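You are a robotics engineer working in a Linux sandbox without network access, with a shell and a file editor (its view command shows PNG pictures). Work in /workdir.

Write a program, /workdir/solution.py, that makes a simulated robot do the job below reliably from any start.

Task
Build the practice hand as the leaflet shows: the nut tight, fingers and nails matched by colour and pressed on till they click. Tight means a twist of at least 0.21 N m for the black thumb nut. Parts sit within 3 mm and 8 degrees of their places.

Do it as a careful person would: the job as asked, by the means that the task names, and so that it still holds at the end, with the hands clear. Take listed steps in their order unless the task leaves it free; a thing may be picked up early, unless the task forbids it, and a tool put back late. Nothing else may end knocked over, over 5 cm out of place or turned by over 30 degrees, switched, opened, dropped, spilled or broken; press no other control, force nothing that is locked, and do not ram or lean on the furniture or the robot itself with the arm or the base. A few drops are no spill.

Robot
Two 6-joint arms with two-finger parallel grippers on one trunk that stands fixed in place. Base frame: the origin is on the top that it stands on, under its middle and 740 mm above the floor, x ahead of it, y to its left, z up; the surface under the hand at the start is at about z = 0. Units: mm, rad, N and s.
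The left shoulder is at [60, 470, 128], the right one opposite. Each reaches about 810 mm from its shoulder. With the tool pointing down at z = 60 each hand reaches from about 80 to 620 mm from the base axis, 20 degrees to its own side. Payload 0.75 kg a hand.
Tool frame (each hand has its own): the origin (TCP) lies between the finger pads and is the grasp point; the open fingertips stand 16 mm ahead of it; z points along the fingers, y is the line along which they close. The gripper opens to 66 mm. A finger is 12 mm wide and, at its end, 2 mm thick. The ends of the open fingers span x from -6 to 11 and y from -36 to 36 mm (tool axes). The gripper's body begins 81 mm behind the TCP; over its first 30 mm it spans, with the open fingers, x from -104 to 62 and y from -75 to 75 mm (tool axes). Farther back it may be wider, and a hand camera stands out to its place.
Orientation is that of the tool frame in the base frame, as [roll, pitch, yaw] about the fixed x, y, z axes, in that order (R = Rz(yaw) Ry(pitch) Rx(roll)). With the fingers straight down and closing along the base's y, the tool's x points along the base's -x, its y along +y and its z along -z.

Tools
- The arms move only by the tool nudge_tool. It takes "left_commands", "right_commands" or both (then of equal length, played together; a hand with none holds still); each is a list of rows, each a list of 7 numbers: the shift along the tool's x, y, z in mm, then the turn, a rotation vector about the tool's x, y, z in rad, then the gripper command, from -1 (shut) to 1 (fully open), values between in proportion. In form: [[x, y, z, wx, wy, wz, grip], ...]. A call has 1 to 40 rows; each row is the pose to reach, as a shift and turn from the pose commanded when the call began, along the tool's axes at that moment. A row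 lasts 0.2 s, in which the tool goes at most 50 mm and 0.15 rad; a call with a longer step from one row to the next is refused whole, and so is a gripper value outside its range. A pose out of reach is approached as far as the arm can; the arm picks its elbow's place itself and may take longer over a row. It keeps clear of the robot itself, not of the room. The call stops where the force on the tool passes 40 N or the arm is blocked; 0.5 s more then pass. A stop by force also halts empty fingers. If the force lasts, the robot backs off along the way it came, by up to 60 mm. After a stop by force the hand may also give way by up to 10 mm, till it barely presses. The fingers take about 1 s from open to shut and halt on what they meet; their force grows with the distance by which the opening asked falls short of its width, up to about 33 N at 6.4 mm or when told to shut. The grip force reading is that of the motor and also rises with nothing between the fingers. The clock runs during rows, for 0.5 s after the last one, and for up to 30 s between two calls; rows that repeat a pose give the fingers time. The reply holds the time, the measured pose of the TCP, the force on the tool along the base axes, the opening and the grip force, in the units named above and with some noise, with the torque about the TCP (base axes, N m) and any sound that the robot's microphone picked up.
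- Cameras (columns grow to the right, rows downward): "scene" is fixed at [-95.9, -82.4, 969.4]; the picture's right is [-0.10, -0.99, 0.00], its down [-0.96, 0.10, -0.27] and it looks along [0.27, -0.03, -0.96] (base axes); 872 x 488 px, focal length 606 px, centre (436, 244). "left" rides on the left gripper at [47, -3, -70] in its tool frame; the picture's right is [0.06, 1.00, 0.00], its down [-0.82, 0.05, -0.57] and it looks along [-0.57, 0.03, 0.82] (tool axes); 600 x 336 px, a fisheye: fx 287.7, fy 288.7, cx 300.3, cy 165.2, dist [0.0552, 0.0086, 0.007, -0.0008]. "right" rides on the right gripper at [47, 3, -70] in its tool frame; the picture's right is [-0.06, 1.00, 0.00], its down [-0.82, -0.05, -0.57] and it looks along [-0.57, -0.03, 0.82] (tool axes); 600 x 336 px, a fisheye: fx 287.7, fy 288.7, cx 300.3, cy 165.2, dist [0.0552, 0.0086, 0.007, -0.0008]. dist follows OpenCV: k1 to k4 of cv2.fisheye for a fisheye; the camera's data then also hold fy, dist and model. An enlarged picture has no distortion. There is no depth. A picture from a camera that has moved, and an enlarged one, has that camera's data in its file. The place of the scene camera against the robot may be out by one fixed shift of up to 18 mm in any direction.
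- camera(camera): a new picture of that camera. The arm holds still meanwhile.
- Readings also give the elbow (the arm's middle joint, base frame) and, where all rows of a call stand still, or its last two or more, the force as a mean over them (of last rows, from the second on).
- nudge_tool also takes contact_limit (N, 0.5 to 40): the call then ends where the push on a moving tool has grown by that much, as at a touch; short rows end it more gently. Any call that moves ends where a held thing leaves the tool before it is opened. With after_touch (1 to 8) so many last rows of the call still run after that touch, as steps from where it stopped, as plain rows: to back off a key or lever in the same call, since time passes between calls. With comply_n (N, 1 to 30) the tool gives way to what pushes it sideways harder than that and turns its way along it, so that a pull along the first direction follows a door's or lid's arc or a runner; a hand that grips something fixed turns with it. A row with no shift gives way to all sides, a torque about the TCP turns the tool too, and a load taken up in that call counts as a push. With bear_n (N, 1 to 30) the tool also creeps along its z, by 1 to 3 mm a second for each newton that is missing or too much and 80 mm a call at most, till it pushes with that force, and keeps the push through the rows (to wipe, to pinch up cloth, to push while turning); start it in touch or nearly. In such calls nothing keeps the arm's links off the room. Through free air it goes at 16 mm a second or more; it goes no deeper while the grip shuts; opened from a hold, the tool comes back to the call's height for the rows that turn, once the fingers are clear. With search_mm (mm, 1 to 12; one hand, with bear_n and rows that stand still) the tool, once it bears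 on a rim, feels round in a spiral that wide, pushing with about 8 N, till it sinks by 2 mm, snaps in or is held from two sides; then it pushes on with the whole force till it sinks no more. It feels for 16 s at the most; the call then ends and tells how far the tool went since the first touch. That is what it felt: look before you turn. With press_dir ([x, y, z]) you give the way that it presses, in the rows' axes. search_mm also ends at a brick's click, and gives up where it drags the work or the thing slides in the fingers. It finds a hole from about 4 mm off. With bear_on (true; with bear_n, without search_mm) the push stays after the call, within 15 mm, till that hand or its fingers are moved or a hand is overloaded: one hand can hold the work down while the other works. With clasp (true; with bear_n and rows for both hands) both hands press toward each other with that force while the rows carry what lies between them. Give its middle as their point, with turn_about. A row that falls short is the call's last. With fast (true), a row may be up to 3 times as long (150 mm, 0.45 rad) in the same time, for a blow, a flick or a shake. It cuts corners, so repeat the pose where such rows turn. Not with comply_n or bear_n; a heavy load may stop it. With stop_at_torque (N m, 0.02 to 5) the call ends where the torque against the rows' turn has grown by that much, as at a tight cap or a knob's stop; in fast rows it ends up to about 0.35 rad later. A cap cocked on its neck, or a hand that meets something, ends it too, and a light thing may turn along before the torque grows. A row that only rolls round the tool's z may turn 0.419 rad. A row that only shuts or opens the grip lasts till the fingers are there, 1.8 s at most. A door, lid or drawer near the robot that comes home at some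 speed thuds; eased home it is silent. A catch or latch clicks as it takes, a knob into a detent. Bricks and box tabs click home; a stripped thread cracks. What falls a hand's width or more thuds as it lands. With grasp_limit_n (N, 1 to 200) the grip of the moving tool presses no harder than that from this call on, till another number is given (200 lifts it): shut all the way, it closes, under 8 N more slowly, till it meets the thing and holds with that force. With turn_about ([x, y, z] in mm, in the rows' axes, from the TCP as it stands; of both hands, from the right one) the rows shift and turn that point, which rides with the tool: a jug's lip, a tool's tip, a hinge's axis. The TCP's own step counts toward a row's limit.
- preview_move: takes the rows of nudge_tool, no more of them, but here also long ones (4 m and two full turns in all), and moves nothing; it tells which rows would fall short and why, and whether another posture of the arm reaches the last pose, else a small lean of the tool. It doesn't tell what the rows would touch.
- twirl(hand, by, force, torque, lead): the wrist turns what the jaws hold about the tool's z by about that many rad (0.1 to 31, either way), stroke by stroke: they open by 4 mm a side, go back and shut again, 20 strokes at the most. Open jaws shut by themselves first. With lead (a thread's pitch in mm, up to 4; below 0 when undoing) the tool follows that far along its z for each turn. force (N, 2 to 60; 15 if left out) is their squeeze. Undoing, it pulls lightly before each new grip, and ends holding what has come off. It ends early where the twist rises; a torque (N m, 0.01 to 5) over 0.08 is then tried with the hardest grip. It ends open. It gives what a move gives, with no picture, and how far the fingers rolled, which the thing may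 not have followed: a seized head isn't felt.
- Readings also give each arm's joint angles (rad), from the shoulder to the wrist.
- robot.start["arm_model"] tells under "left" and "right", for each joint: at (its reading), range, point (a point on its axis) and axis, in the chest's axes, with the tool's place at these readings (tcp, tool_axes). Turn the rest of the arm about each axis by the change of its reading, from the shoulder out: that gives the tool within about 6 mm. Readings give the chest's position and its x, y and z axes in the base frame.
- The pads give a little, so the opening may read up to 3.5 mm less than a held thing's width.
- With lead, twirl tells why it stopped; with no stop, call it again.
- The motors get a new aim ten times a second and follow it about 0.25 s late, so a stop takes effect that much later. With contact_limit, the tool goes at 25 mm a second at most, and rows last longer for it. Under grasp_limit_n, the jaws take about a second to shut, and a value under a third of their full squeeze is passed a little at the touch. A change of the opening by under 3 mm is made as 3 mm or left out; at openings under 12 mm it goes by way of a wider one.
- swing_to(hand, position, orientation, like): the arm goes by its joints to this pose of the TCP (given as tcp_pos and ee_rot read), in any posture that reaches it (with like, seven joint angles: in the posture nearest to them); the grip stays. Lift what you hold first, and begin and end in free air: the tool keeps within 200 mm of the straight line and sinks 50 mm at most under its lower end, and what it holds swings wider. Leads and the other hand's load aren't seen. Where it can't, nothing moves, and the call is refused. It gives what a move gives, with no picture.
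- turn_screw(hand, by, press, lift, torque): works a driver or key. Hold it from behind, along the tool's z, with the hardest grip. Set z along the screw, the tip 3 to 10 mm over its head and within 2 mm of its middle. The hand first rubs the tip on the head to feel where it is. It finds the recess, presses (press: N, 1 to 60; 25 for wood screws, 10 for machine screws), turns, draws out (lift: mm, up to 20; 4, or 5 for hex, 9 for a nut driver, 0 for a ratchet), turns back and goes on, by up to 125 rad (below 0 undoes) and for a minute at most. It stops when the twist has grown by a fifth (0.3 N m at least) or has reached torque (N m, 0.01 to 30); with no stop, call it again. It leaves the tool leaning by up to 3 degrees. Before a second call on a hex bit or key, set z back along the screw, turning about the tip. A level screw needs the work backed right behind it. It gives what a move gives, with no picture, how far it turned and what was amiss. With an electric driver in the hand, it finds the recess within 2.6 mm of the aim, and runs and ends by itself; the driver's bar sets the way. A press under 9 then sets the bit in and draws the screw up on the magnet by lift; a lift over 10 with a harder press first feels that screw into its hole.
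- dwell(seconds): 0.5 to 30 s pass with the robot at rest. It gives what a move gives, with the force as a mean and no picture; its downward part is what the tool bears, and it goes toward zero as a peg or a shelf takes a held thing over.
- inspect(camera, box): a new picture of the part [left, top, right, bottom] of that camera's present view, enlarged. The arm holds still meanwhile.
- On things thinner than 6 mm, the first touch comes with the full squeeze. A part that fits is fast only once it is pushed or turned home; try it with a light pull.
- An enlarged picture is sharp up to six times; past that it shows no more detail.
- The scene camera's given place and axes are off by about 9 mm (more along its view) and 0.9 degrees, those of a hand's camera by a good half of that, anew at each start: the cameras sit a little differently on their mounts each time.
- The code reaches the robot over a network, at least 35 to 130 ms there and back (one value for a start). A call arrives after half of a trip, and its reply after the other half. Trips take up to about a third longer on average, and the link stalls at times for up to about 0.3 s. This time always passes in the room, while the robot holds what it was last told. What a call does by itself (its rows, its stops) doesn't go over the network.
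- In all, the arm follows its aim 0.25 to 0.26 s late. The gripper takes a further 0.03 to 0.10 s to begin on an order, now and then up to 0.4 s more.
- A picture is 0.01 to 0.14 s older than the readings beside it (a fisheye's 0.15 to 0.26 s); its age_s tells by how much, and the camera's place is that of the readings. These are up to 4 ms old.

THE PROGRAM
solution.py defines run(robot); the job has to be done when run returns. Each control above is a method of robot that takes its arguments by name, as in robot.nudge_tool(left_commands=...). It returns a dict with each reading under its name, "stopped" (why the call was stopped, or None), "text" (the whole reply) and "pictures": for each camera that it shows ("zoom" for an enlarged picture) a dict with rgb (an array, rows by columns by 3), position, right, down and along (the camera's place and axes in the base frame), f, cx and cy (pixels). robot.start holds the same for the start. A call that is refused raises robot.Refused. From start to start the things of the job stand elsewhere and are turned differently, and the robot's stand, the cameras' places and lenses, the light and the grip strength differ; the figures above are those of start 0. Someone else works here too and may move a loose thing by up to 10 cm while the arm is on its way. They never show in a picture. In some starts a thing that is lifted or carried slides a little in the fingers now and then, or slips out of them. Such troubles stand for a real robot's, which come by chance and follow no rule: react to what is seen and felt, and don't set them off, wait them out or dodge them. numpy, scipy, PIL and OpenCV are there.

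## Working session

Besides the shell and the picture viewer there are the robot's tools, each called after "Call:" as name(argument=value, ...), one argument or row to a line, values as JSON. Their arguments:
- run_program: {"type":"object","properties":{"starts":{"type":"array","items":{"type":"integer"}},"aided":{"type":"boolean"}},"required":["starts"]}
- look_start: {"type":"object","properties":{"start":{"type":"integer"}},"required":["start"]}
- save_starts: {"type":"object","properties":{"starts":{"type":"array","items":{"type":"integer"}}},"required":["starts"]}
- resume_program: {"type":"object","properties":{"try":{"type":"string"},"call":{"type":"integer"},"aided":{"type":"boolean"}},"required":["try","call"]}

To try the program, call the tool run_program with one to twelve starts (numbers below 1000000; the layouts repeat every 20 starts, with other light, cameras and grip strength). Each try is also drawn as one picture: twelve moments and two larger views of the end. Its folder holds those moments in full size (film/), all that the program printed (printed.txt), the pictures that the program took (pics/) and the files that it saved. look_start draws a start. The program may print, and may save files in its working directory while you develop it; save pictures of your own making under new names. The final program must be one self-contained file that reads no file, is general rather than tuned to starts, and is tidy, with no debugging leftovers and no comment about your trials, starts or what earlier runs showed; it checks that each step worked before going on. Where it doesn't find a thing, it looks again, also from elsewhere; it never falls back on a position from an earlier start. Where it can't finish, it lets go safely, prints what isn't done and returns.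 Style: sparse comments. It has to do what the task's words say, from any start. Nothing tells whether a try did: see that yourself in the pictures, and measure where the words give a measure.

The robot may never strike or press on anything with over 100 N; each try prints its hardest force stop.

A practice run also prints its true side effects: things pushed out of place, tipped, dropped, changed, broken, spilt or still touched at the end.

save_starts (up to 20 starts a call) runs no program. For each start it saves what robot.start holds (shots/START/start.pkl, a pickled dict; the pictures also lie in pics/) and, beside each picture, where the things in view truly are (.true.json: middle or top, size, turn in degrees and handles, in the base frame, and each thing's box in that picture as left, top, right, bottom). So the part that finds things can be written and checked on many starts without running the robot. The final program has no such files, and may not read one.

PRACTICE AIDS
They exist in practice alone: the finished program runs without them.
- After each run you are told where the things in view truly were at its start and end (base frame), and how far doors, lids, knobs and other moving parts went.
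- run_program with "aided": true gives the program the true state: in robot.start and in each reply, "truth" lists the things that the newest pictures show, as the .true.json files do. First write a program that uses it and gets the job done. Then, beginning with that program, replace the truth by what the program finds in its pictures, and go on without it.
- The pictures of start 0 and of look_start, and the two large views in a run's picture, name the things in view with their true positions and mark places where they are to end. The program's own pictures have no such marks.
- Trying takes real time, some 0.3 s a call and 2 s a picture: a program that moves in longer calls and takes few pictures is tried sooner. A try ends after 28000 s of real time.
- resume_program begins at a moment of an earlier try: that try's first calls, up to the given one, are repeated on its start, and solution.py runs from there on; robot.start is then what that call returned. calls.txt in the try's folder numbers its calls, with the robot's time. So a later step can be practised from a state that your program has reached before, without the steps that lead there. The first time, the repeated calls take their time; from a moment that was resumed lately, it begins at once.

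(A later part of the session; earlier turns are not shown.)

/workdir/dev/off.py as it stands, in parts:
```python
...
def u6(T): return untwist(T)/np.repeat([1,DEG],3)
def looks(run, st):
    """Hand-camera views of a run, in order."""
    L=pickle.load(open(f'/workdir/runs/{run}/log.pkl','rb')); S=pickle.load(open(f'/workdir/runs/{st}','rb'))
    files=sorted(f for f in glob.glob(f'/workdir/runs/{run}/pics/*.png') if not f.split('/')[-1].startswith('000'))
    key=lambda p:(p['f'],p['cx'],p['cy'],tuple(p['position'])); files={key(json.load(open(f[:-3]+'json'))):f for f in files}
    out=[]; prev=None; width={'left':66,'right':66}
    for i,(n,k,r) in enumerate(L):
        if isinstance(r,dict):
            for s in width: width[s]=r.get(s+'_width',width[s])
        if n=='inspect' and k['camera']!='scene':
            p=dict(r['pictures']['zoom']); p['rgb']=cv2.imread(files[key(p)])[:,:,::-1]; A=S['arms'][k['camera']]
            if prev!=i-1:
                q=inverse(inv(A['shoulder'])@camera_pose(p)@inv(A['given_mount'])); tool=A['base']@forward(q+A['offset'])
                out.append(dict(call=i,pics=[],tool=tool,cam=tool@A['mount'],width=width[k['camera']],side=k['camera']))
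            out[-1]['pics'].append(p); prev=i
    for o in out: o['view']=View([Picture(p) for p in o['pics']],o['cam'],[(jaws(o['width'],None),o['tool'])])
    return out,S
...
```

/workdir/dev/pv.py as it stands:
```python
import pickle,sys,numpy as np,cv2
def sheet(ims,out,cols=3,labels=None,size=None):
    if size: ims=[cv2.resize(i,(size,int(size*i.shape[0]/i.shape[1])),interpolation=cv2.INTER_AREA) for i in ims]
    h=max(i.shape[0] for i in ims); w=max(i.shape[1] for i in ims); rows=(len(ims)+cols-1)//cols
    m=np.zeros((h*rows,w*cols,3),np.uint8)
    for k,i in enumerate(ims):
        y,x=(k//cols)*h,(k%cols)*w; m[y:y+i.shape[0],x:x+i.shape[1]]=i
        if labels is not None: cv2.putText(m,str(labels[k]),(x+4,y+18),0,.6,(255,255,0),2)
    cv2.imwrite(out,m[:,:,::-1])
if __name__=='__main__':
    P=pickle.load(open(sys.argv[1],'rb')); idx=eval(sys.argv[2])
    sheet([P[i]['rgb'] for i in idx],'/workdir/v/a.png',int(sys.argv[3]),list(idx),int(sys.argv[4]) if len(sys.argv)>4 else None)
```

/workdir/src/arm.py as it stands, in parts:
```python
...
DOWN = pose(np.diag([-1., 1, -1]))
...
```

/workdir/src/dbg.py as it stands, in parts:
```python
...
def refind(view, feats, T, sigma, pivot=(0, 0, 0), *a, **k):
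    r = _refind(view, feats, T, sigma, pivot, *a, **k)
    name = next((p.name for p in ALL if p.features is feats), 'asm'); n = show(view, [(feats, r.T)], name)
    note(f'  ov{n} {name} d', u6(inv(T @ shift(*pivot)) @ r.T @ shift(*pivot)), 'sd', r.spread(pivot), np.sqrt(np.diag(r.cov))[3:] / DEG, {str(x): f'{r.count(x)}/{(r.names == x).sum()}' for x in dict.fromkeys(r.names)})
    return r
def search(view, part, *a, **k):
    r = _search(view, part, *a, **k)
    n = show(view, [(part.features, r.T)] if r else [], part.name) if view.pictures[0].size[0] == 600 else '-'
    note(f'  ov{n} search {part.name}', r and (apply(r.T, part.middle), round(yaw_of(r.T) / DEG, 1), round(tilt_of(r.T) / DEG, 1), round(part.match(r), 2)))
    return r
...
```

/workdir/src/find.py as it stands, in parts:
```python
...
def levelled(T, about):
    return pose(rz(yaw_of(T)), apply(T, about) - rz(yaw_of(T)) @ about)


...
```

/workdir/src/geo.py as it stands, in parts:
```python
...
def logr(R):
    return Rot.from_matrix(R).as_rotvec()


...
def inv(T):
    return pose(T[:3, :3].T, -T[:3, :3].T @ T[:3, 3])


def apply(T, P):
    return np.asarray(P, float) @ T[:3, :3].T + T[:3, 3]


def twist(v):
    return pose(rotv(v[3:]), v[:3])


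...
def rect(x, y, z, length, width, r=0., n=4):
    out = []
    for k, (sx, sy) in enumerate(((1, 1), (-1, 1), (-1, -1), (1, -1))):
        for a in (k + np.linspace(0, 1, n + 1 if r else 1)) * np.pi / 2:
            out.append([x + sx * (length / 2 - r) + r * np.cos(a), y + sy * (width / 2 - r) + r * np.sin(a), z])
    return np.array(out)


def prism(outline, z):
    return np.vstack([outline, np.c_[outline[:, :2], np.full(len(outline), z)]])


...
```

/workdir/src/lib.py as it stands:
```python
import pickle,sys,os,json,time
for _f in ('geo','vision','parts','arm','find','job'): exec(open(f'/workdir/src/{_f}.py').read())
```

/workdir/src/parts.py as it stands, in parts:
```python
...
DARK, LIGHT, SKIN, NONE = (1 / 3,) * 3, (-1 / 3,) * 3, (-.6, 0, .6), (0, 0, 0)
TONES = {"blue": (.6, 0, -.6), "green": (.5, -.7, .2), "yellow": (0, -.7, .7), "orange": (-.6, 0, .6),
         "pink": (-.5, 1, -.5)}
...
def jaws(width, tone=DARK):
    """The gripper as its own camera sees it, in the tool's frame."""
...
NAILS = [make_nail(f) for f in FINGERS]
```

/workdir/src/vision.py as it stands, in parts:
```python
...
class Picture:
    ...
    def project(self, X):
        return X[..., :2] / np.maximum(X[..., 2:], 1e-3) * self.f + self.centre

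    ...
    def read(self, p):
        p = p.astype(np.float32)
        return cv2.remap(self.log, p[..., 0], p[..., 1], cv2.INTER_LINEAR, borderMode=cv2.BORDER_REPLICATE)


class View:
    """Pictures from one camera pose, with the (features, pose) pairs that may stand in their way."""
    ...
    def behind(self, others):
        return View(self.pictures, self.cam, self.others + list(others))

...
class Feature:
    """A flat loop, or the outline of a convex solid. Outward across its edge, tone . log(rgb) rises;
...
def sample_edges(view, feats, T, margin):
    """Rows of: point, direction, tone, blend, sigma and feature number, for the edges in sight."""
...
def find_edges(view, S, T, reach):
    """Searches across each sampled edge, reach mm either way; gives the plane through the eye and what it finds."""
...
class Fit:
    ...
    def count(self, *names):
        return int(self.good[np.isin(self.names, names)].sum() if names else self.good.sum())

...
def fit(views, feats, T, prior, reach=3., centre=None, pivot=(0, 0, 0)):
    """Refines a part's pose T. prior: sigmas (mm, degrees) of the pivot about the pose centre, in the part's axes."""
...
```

View /workdir/v/a.png

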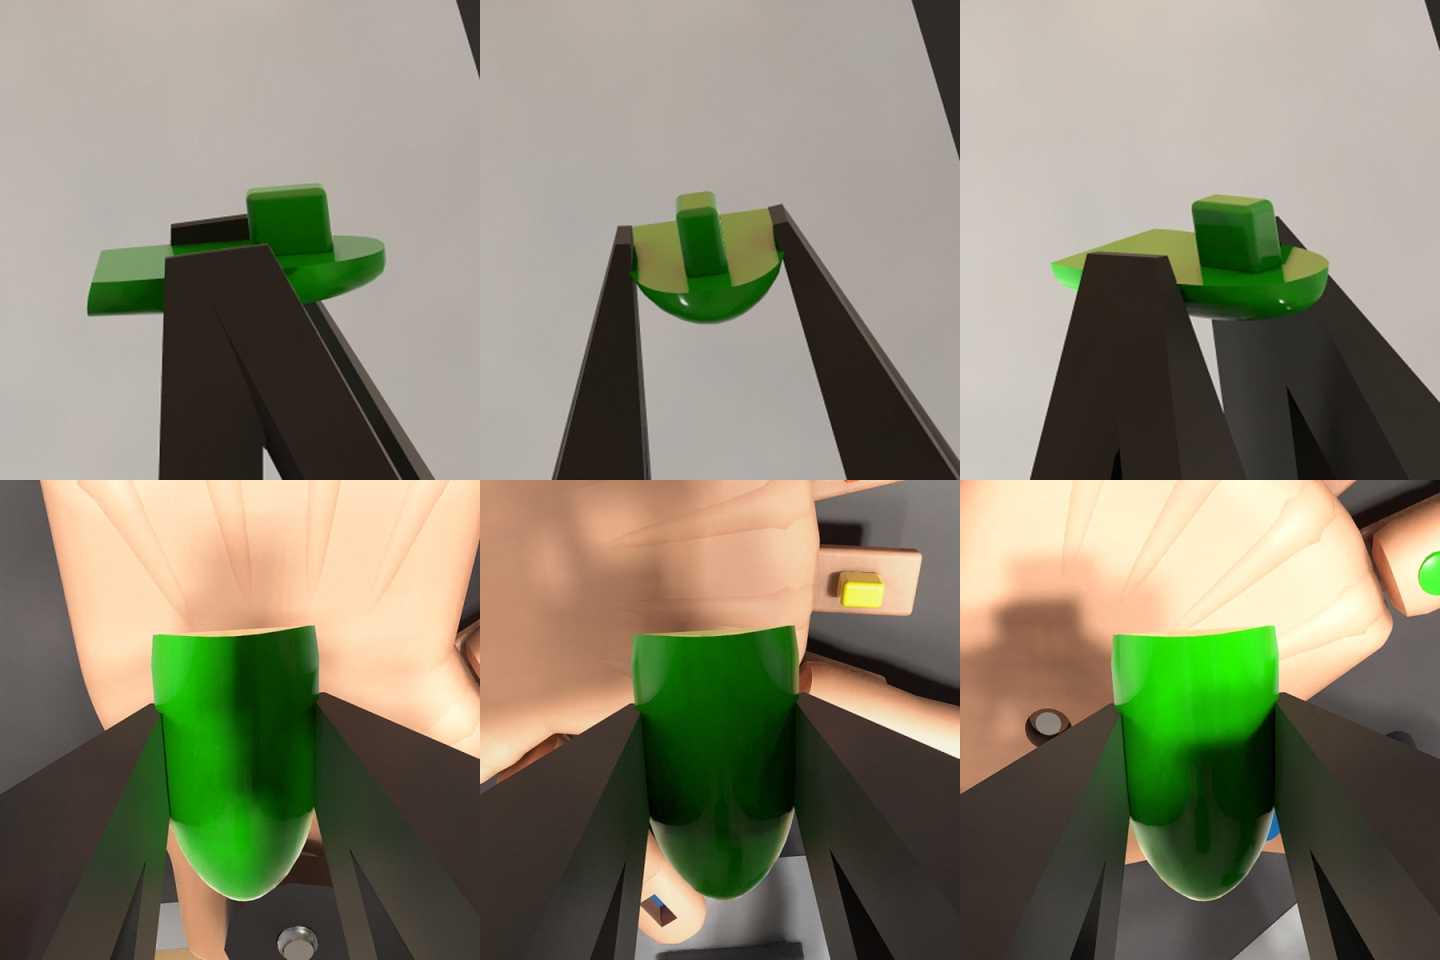

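```bash
cd /workdir/dev; cat > nl.py <<'EOF'
exec(open('/workdir/dev/off.py').read())
from pv import sheet
V,S=looks('035_start9','035_start9/st_show.pkl'); V2,S2=looks('032_start9','032_start9/st_fingers.pkl')
held,cams=pickle.load(open('/workdir/runs/035_start9/cams.pkl','rb'))
P0=dict(L=29.7,W=7.88,H=6.0,rw=13.2,rh=7.9,pw=2.,ph=2.,a=.93,b=1.67,taper=.06,droop=0.,z0=.3,px=10.1,pl=8.,pwid=4.,phigh=6.)
SG=dict(L=1,W=.5,H=1,rw=4,rh=4,pw=1,ph=1,a=.5,b=.7,taper=.1,droop=.2,z0=.5,px=2,pl=1,pwid=1,phigh=.5)
def model(p,tone):
    Vv=[]
    for x in np.array([0,.15,.5,1,1.7,2.5,3.7,5,6.5,8,10,12,14,16,22,26,30])*p['L']/30:
        wide,high=(max(1-(1-min(x/r,1))**e,1e-4)**(1/e) for r,e in ((p['rw'],p['pw']),(p['rh'],p['ph'])))
        wide*=p['W']*(1-p['taper']*max(x/p['L']-.45,0)); high*=p['H']*(1-p['droop']*(x/p['L'])**2)
        Vv+=[[x-p['px'],wide*np.sign(np.cos(a))*abs(np.cos(a))**p['a'],p['z0']+(high)*abs(np.sin(a))**p['b']] for a in np.linspace(0,np.pi,17)]
        Vv+=[[x-p['px'],s*wide,0] for s in (-1,1)]
    peg=np.vstack([rect(0,0,-p['phigh'],p['pl']-1,p['pwid']-1,.15,2),rect(0,0,-p['phigh']+.18,p['pl']-.36,p['pwid']-.36,.45,2),prism(rect(0,0,-p['phigh']+.6,p['pl'],p['pwid'],.6,3),0)])
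    return [Feature('edge',Vv,tone,step=.5),Feature('peg',peg,tone,step=.4,keep=lambda P:P[:,2]<-1)]
items=[]
L=[v for v in V if v['side']=='left']; R=[v for v in V if v['side']=='right']
for v,(c1,c2,T) in zip(L,cams):
    view=View(v['view'].pictures,v['cam']); F=model(P0,TONES['green'])
    r=refind(view,F,T@held,(4,4,4,2,2,2),(0,0,0)); D=r.T@inv(T@held)
    view=view.behind([(jaws(14.4,None),D@T)]); r=fit([view],F,r.T,(4,4,4,2,2,2),1); items.append([view,r.T,'green',D@T@held]); print(r.count(),len(r.good),u6(inv(T@held)@r.T))
v=R[-3]; items.append([v['view'],fit([v['view']],model(P0,TONES['green']),v['tool']@held,(1,1,1,1,1,1),1).T,'green',v['tool']@held])
for v in R[:2]:
    T=S['at']['green nail']; items.append([v['view'],fit([v['view']],model(P0,TONES['green']),T,(2,2,1,.3,.3,2),2).T,'green',None])
for v in V2[-3:]:
    r=search(v['view'],NAILS[0],(160,215,-320,-260),22); items.append([v['view'],levelled(r.T,(5,0,0)),'blue',None])
keys=list(P0); p=dict(P0)
def points(view,F,T):
    s=sample_edges(view,F,T,.5); m,st,gr,seen=find_edges(view,s,T,.7); ok=seen&(st>.08)
    X=apply(T,s[:,:3])-view.cam[:3,3]; X=X-m*(X*m).sum(1)[:,None]; X=X@view.cam[:3,:3]
    return (X[:,:2]/X[:,2:])[ok],s[ok,11].astype(int)
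for it in range(4):
    obs=[points(v,model(p,TONES[c]),T) for v,T,c,_ in items]
    def res(x,split=False):
        q={k:P0[k]+x[i]*SG[k] for i,k in enumerate(keys)}; F=model(q,NONE); out=[]; pri=[x[:len(keys)]]
        for j,((v,T,c,T0),(uv,which)) in enumerate(zip(items,obs)):
            U=T@twist(x[len(keys)+6*j:][:6]*[1,1,1,.01,.01,.01]); C=inv(v.cam)@U; e=np.zeros(len(uv))
            for k,f in enumerate(F):
                X=apply(C,f.verts); E=ConvexHull(X[:,:2]/X[:,2:]).equations
                e[which==k]=(uv[which==k]@E[:,:2].T+E[:,2]).max(1)*C[2,3]
            out.append(e/.06)
            if T0 is None: pri.append(np.r_[(U[2,3]-22.3)/1.,U[2,:2]/.005]*2)
            else: pri.append(logr(T0[:3,:3].T@U[:3,:3])/.03)
        return out if split else np.concatenate(out+pri)
    x0=np.r_[[(p[k]-P0[k])/SG[k] for k in keys],np.zeros(6*len(items))]
    r=least_squares(res,x0,loss='soft_l1',max_nfev=15,diff_step=None); x=r.x
    p={k:P0[k]+x[i]*SG[k] for i,k in enumerate(keys)}; print({k:round(float(v),2) for k,v in p.items()},[round(float(np.median(abs(e)))*.06,3) for e in res(x,True)])
    for j,i in enumerate(items): i[1]=i[1]@twist(x[len(keys)+6*j:][:6]*[1,1,1,.01,.01,.01])
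print([i[1][2,3].round(2) for i in items[4:]], u6(DOWN@inv(R[-3]['tool'])@items[3][1]))
ims=[]
for v,T,c,_ in items:
    pic=v.pictures[0]; im=np.ascontiguousarray(np.clip(np.exp(pic.log)-12,0,255).astype(np.uint8)); s=sample_edges(v,model(p,TONES[c]),T,.4)
    for q in pic.project(apply(inv(v.cam)@T,s[:,:3])): cv2.circle(im,(int(q[0]*16),int(q[1]*16)),12,(255,0,255),-1,cv2.LINE_AA,4)
    ims.append(im)
sheet([i[130:480,60:540] for i in ims[:3]]+[ims[3][150:580,60:540]],'/workdir/v/a.png',2,None,640)
EOF
time python3 nl.py
```

```text
{'L': 29.57, 'W': 7.91, 'H': 5.65, 'rw': 16.9, 'rh': 8.61, 'pw': 2.39, 'ph': 2.28, 'a': 0.75, 'b': 2.14, 'taper': 0.06, 'droop': -0.0, 'z0': -0.0, 'px': 9.89, 'pl': 8.0, 'pwid': 4.0, 'phigh': 6.0} [0.077, 0.045, 0.039, 0.024, 0.058, 0.057]
{'L': 29.57, 'W': 7.92, 'H': 5.65, 'rw': 16.92, 'rh': 8.62, 'pw': 2.39, 'ph': 2.29, 'a': 0.75, 'b': 2.14, 'taper': 0.06, 'droop': -0.01, 'z0': -0.0, 'px': 9.88, 'pl': 8.0, 'pwid': 4.0, 'phigh': 6.0} [0.076, 0.044, 0.035, 0.025, 0.06, 0.058]
{'L': 29.57, 'W': 7.92, 'H': 5.65, 'rw': 16.92, 'rh': 8.62, 'pw': 2.39, 'ph': 2.29, 'a': 0.75, 'b': 2.14, 'taper': 0.06, 'droop': -0.01, 'z0': 0.0, 'px': 9.88, 'pl': 8.0, 'pwid': 4.0, 'phigh': 6.0} [0.077, 0.045, 0.036, 0.025, 0.062, 0.057]
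{'L': 29.57, 'W': 7.92, 'H': 5.65, 'rw': 16.92, 'rh': 8.62, 'pw': 2.39, 'ph': 2.29, 'a': 0.75, 'b': 2.14, 'taper': 0.06, 'droop': -0.01, 'z0': 0.0, 'px': 9.88, 'pl': 8.0, 'pwid': 4.0, 'phigh': 6.0} [0.077, 0.045, 0.036, 0.025, 0.062, 0.057]
[np.float64(23.82), np.float64(19.94)] [ -41.75 -246.36 -142.27    0.01   -0.24  -88.46]
real	0m9.664s
user	0m12.477s
sys	0m0.360s
```

View /workdir/v/a.png

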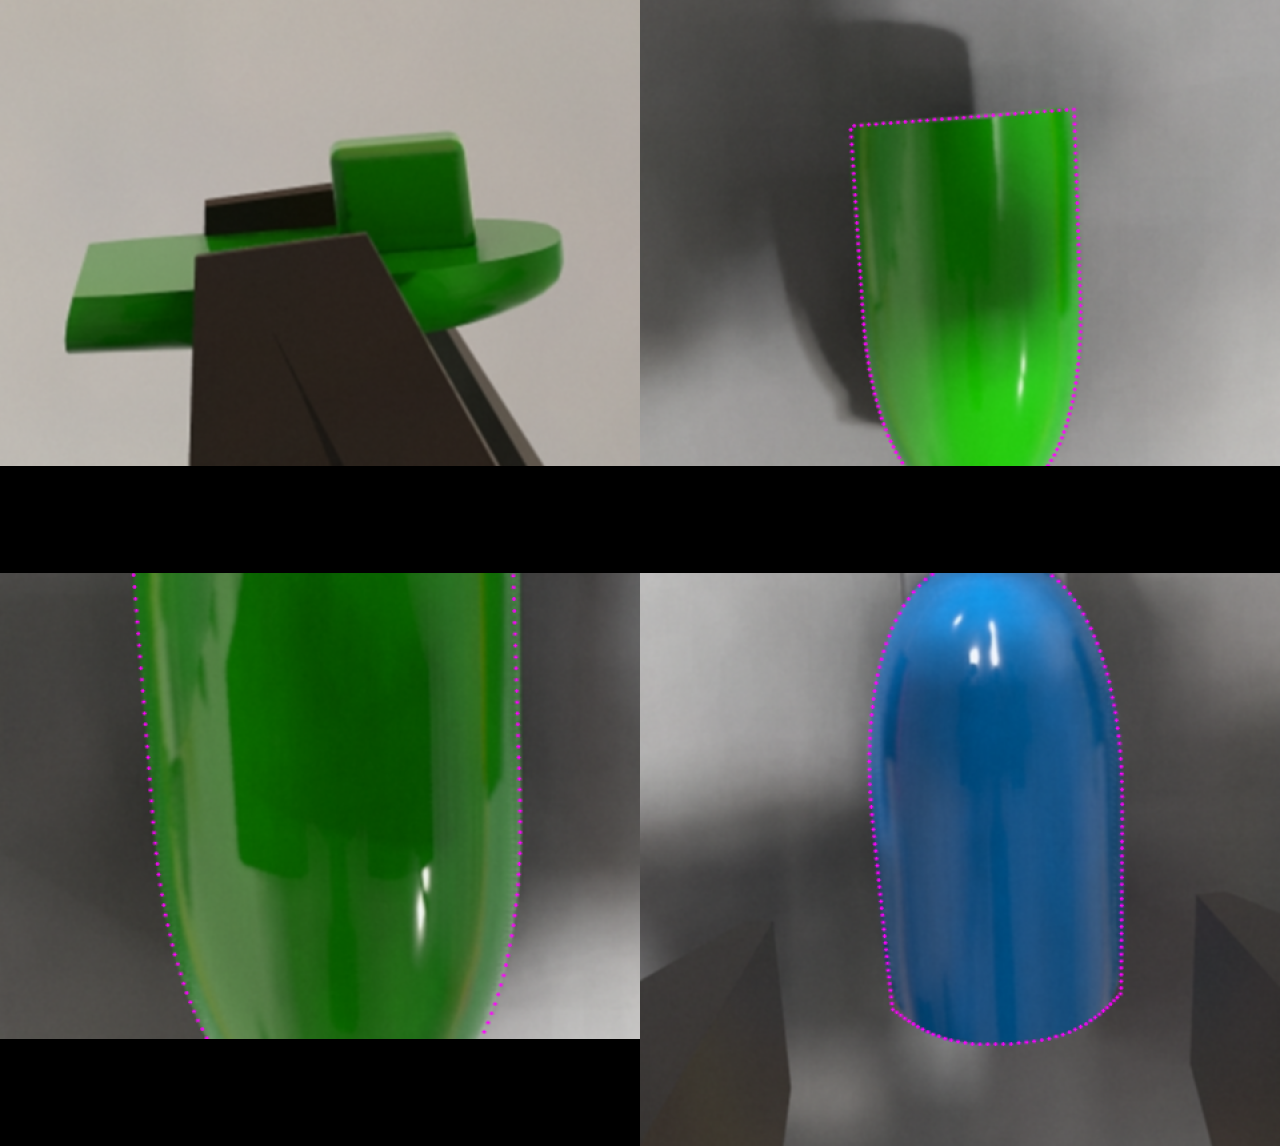

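```bash
cd /workdir/dev; sed -i "s/if prev!=i-1:/if prev!=i-1 or out[-1]['side']!=k['camera']:/" off.py; time python3 nl.py
```

```text
91 167 [ 3.31  9.62  2.63  7.5   4.45 -2.85]
83 112 [ 8.31 -0.71  2.08 -0.82  1.27 -0.57]
73 102 [ 6.14  3.15  2.38 -0.9   2.37 -1.33]
{'L': 29.6, 'W': 7.93, 'H': 5.73, 'rw': 16.34, 'rh': 14.31, 'pw': 2.33, 'ph': 2.66, 'a': 0.65, 'b': 2.12, 'taper': 0.06, 'droop': -0.06, 'z0': -0.01, 'px': 9.81, 'pl': 7.76, 'pwid': 3.94, 'phigh': 6.02} [0.063, 0.048, 0.091, 0.068, 0.045, 0.034, 0.032, 0.06, 0.053]
{'L': 29.25, 'W': 7.89, 'H': 5.6, 'rw': 16.92, 'rh': 20.63, 'pw': 2.4, 'ph': 3.24, 'a': 0.72, 'b': 1.83, 'taper': 0.07, 'droop': 0.0, 'z0': -0.07, 'px': 9.37, 'pl': 8.02, 'pwid': 3.56, 'phigh': 5.84} [0.049, 0.046, 0.051, 0.049, 0.041, 0.044, 0.035, 0.063, 0.057]
{'L': 28.78, 'W': 7.73, 'H': 5.45, 'rw': 16.57, 'rh': 22.38, 'pw': 2.41, 'ph': 3.3, 'a': 0.74, 'b': 1.8, 'taper': 0.07, 'droop': 0.05, 'z0': -0.08, 'px': 9.11, 'pl': 8.0, 'pwid': 3.38, 'phigh': 5.81} [0.035, 0.038, 0.049, 0.049, 0.041, 0.036, 0.035, 0.067, 0.055]
{'L': 28.67, 'W': 7.7, 'H': 5.24, 'rw': 16.54, 'rh': 20.81, 'pw': 2.41, 'ph': 3.27, 'a': 0.7, 'b': 1.91, 'taper': 0.07, 'droop': 0.04, 'z0': -0.02, 'px': 9.03, 'pl': 7.93, 'pwid': 3.33, 'phigh': 5.78} [0.034, 0.045, 0.043, 0.047, 0.042, 0.042, 0.039, 0.06, 0.055]
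[np.float64(27.55), np.float64(25.43), np.float64(26.82), np.float64(27.39), np.float64(23.32)] [  3.13  -0.04 -12.4    2.44  -1.41 179.72]
real	0m20.321s
user	0m24.879s
sys	0m0.380s
```

View /workdir/v/a.png

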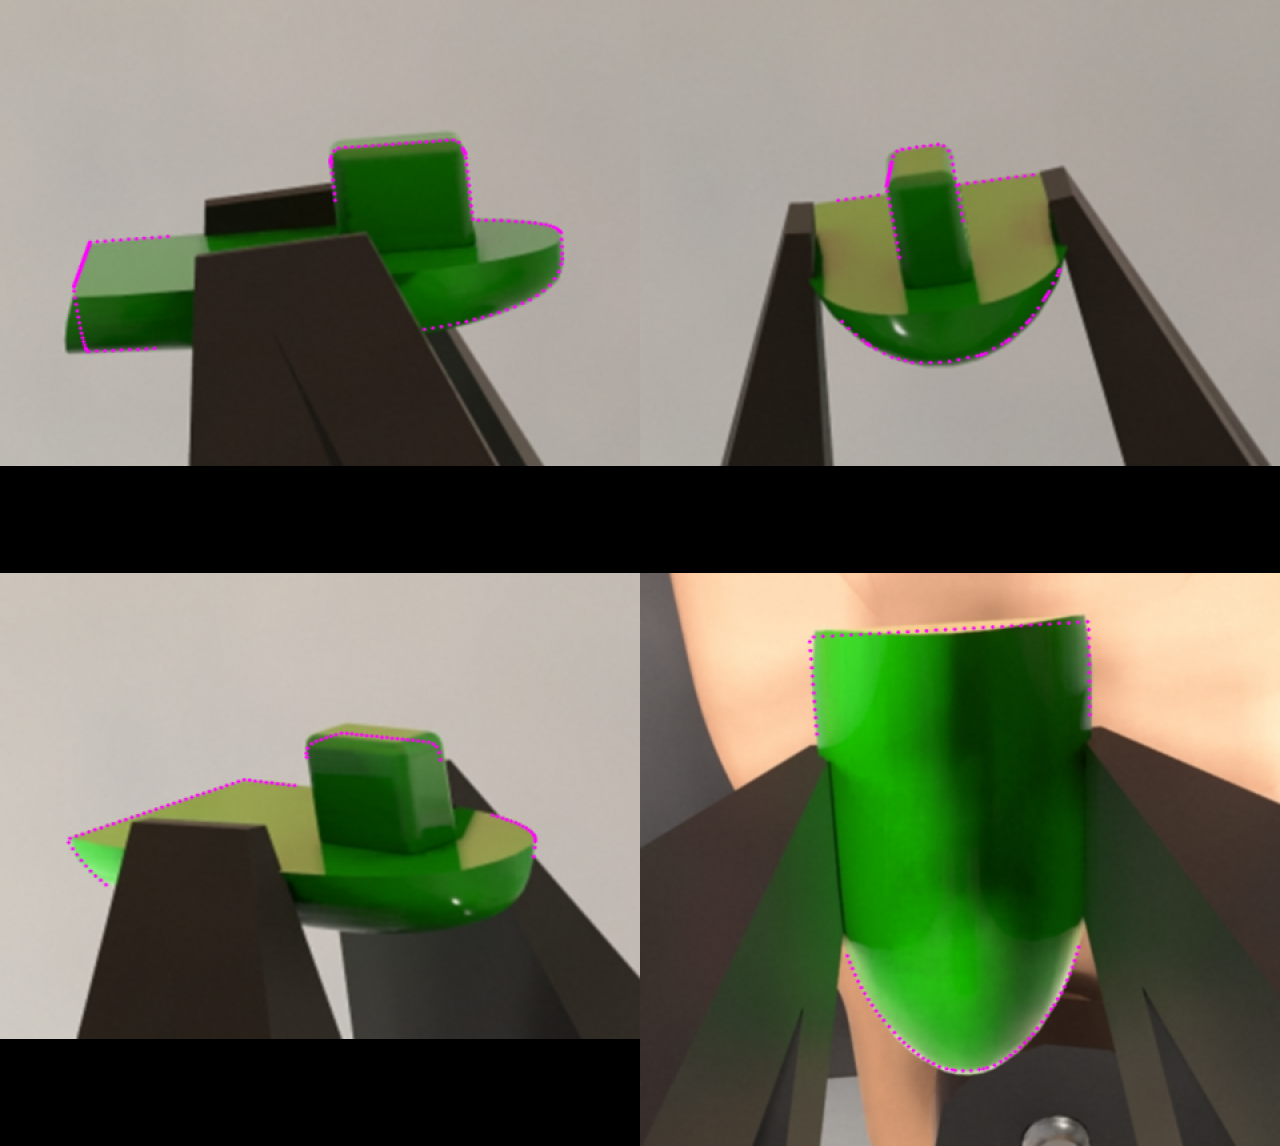

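```bash
cd /workdir/src; ls -la; wc -l *.py; cat mk.sh; cat geo.py
```

```text
total 144
drwxr-xr-x  2 agent agent  4096 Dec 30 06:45 .
drwxr-xr-x 10 agent agent  4096 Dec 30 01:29 ..
-rw-r--r--  1 agent agent 11291 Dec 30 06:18 arm.py
-rw-r--r--  1 agent agent  4743 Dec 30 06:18 dbg.py
-rw-r--r--  1 agent agent  6088 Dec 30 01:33 find.py
-rw-r--r--  1 agent agent  2351 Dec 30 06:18 geo.py
-rw-r--r--  1 agent agent 17951 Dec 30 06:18 job.py
-rw-r--r--  1 agent agent   129 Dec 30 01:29 lib.py
-rwxr-xr-x  1 agent agent   148 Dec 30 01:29 mk.sh
-rw-r--r--  1 agent agent  8266 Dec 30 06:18 parts.py
-rw-r--r--  1 agent agent  1797 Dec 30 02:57 t_all.py
-rw-r--r--  1 agent agent  1342 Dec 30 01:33 t_blk.py
-rw-r--r--  1 agent agent   597 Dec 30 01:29 t_cal.py
-rw-r--r--  1 agent agent   714 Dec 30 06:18 t_fin.py
-rw-r--r--  1 agent agent  1443 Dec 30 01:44 t_id.py
-rw-r--r--  1 agent agent  1091 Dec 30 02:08 t_id2.py
-rw-r--r--  1 agent agent  1608 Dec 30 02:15 t_id3.py
-rw-r--r--  1 agent agent   459 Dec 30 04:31 t_nut.py
-rw-r--r--  1 agent agent   722 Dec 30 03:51 t_nut2.py
-rw-r--r--  1 agent agent  1315 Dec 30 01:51 t_palm.py
-rw-r--r--  1 agent agent   583 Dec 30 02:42 t_palm2.py
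-rw-r--r--  1 agent agent   851 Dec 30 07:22 t_peg.py
-rw-r--r--  1 agent agent 14622 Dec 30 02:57 vision.py
  229 arm.py
   75 dbg.py
  132 find.py
  115 geo.py
  343 job.py
    2 lib.py
  142 parts.py
   30 t_all.py
   28 t_blk.py
   10 t_cal.py
   11 t_fin.py
   19 t_id.py
   17 t_id2.py
   26 t_id3.py
   10 t_nut.py
   13 t_nut2.py
   28 t_palm.py
    9 t_palm2.py
   18 t_peg.py
  324 vision.py
 1581 total
#!/bin/bash
cd /workdir/src; cat geo.py vision.py parts.py arm.py find.py job.py dbg.py "$1" > ../solution.py; python3 -m py_compile ../solution.py
import re

import cv2
import numpy as np
from scipy.optimize import least_squares
from scipy.spatial import ConvexHull
from scipy.spatial.transform import Rotation as Rot

# ---------------------------------------------------------------- geometry

DEG = np.pi / 180


def rotv(v):
    return Rot.from_rotvec(v).as_matrix()


def logr(R):
    return Rot.from_matrix(R).as_rotvec()


def rx(a):
    return rotv([a, 0, 0])


def ry(a):
    return rotv([0, a, 0])


def rz(a):
    return rotv([0, 0, a])


def pose(R=np.eye(3), p=(0, 0, 0)):
    T = np.eye(4)
    T[:3, :3], T[:3, 3] = R, p
    return T


def shift(x=0., y=0., z=0.):
    return pose(p=(x, y, z))


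def flat(x, y, z, yaw=0.):
    return pose(rz(yaw), (x, y, z))


def spun(degrees):
    return pose(rz(degrees * DEG))


def inv(T):
    return pose(T[:3, :3].T, -T[:3, :3].T @ T[:3, 3])


def apply(T, P):
    return np.asarray(P, float) @ T[:3, :3].T + T[:3, 3]


def twist(v):
    return pose(rotv(v[3:]), v[:3])


def untwist(T):
    return np.r_[T[:3, 3], logr(T[:3, :3])]


def yaw_of(T):
    return np.arctan2(T[1, 0] - T[0, 1], T[0, 0] + T[1, 1])


def tilt_of(T):
    return np.arccos(np.clip(T[2, 2], -1, 1))


def wrap(a):
    return (a + np.pi) % (2 * np.pi) - np.pi


def norm(v):
    return float(np.linalg.norm(v))


def unit(v):
    v = np.asarray(v, float)
    return v / np.maximum(np.linalg.norm(v, axis=-1, keepdims=True), 1e-12)


def ring(x, y, z, r, n=24, phase=0.):
    a = phase + np.arange(n) * 2 * np.pi / n
    return np.c_[x + r * np.cos(a), y + r * np.sin(a), np.full(n, z)]


def rect(x, y, z, length, width, r=0., n=4):
    out = []
    for k, (sx, sy) in enumerate(((1, 1), (-1, 1), (-1, -1), (1, -1))):
        for a in (k + np.linspace(0, 1, n + 1 if r else 1)) * np.pi / 2:
            out.append([x + sx * (length / 2 - r) + r * np.cos(a), y + sy * (width / 2 - r) + r * np.sin(a), z])
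    return np.array(out)


def prism(outline, z):
    return np.vstack([outline, np.c_[outline[:, :2], np.full(len(outline), z)]])


def section(x, width, z0, z1, power, y=0.):
    a = (np.arange(20) + .5) * np.pi / 10
    c, s = (np.sign(v) * np.abs(v) ** power for v in (np.cos(a), np.sin(a)))
    return np.c_[np.full(20, x), y + width / 2 * c, (z0 + z1) / 2 + (z1 - z0) / 2 * s]


def turned(R, about):
    return pose(R, np.asarray(about, float) - R @ about)
```

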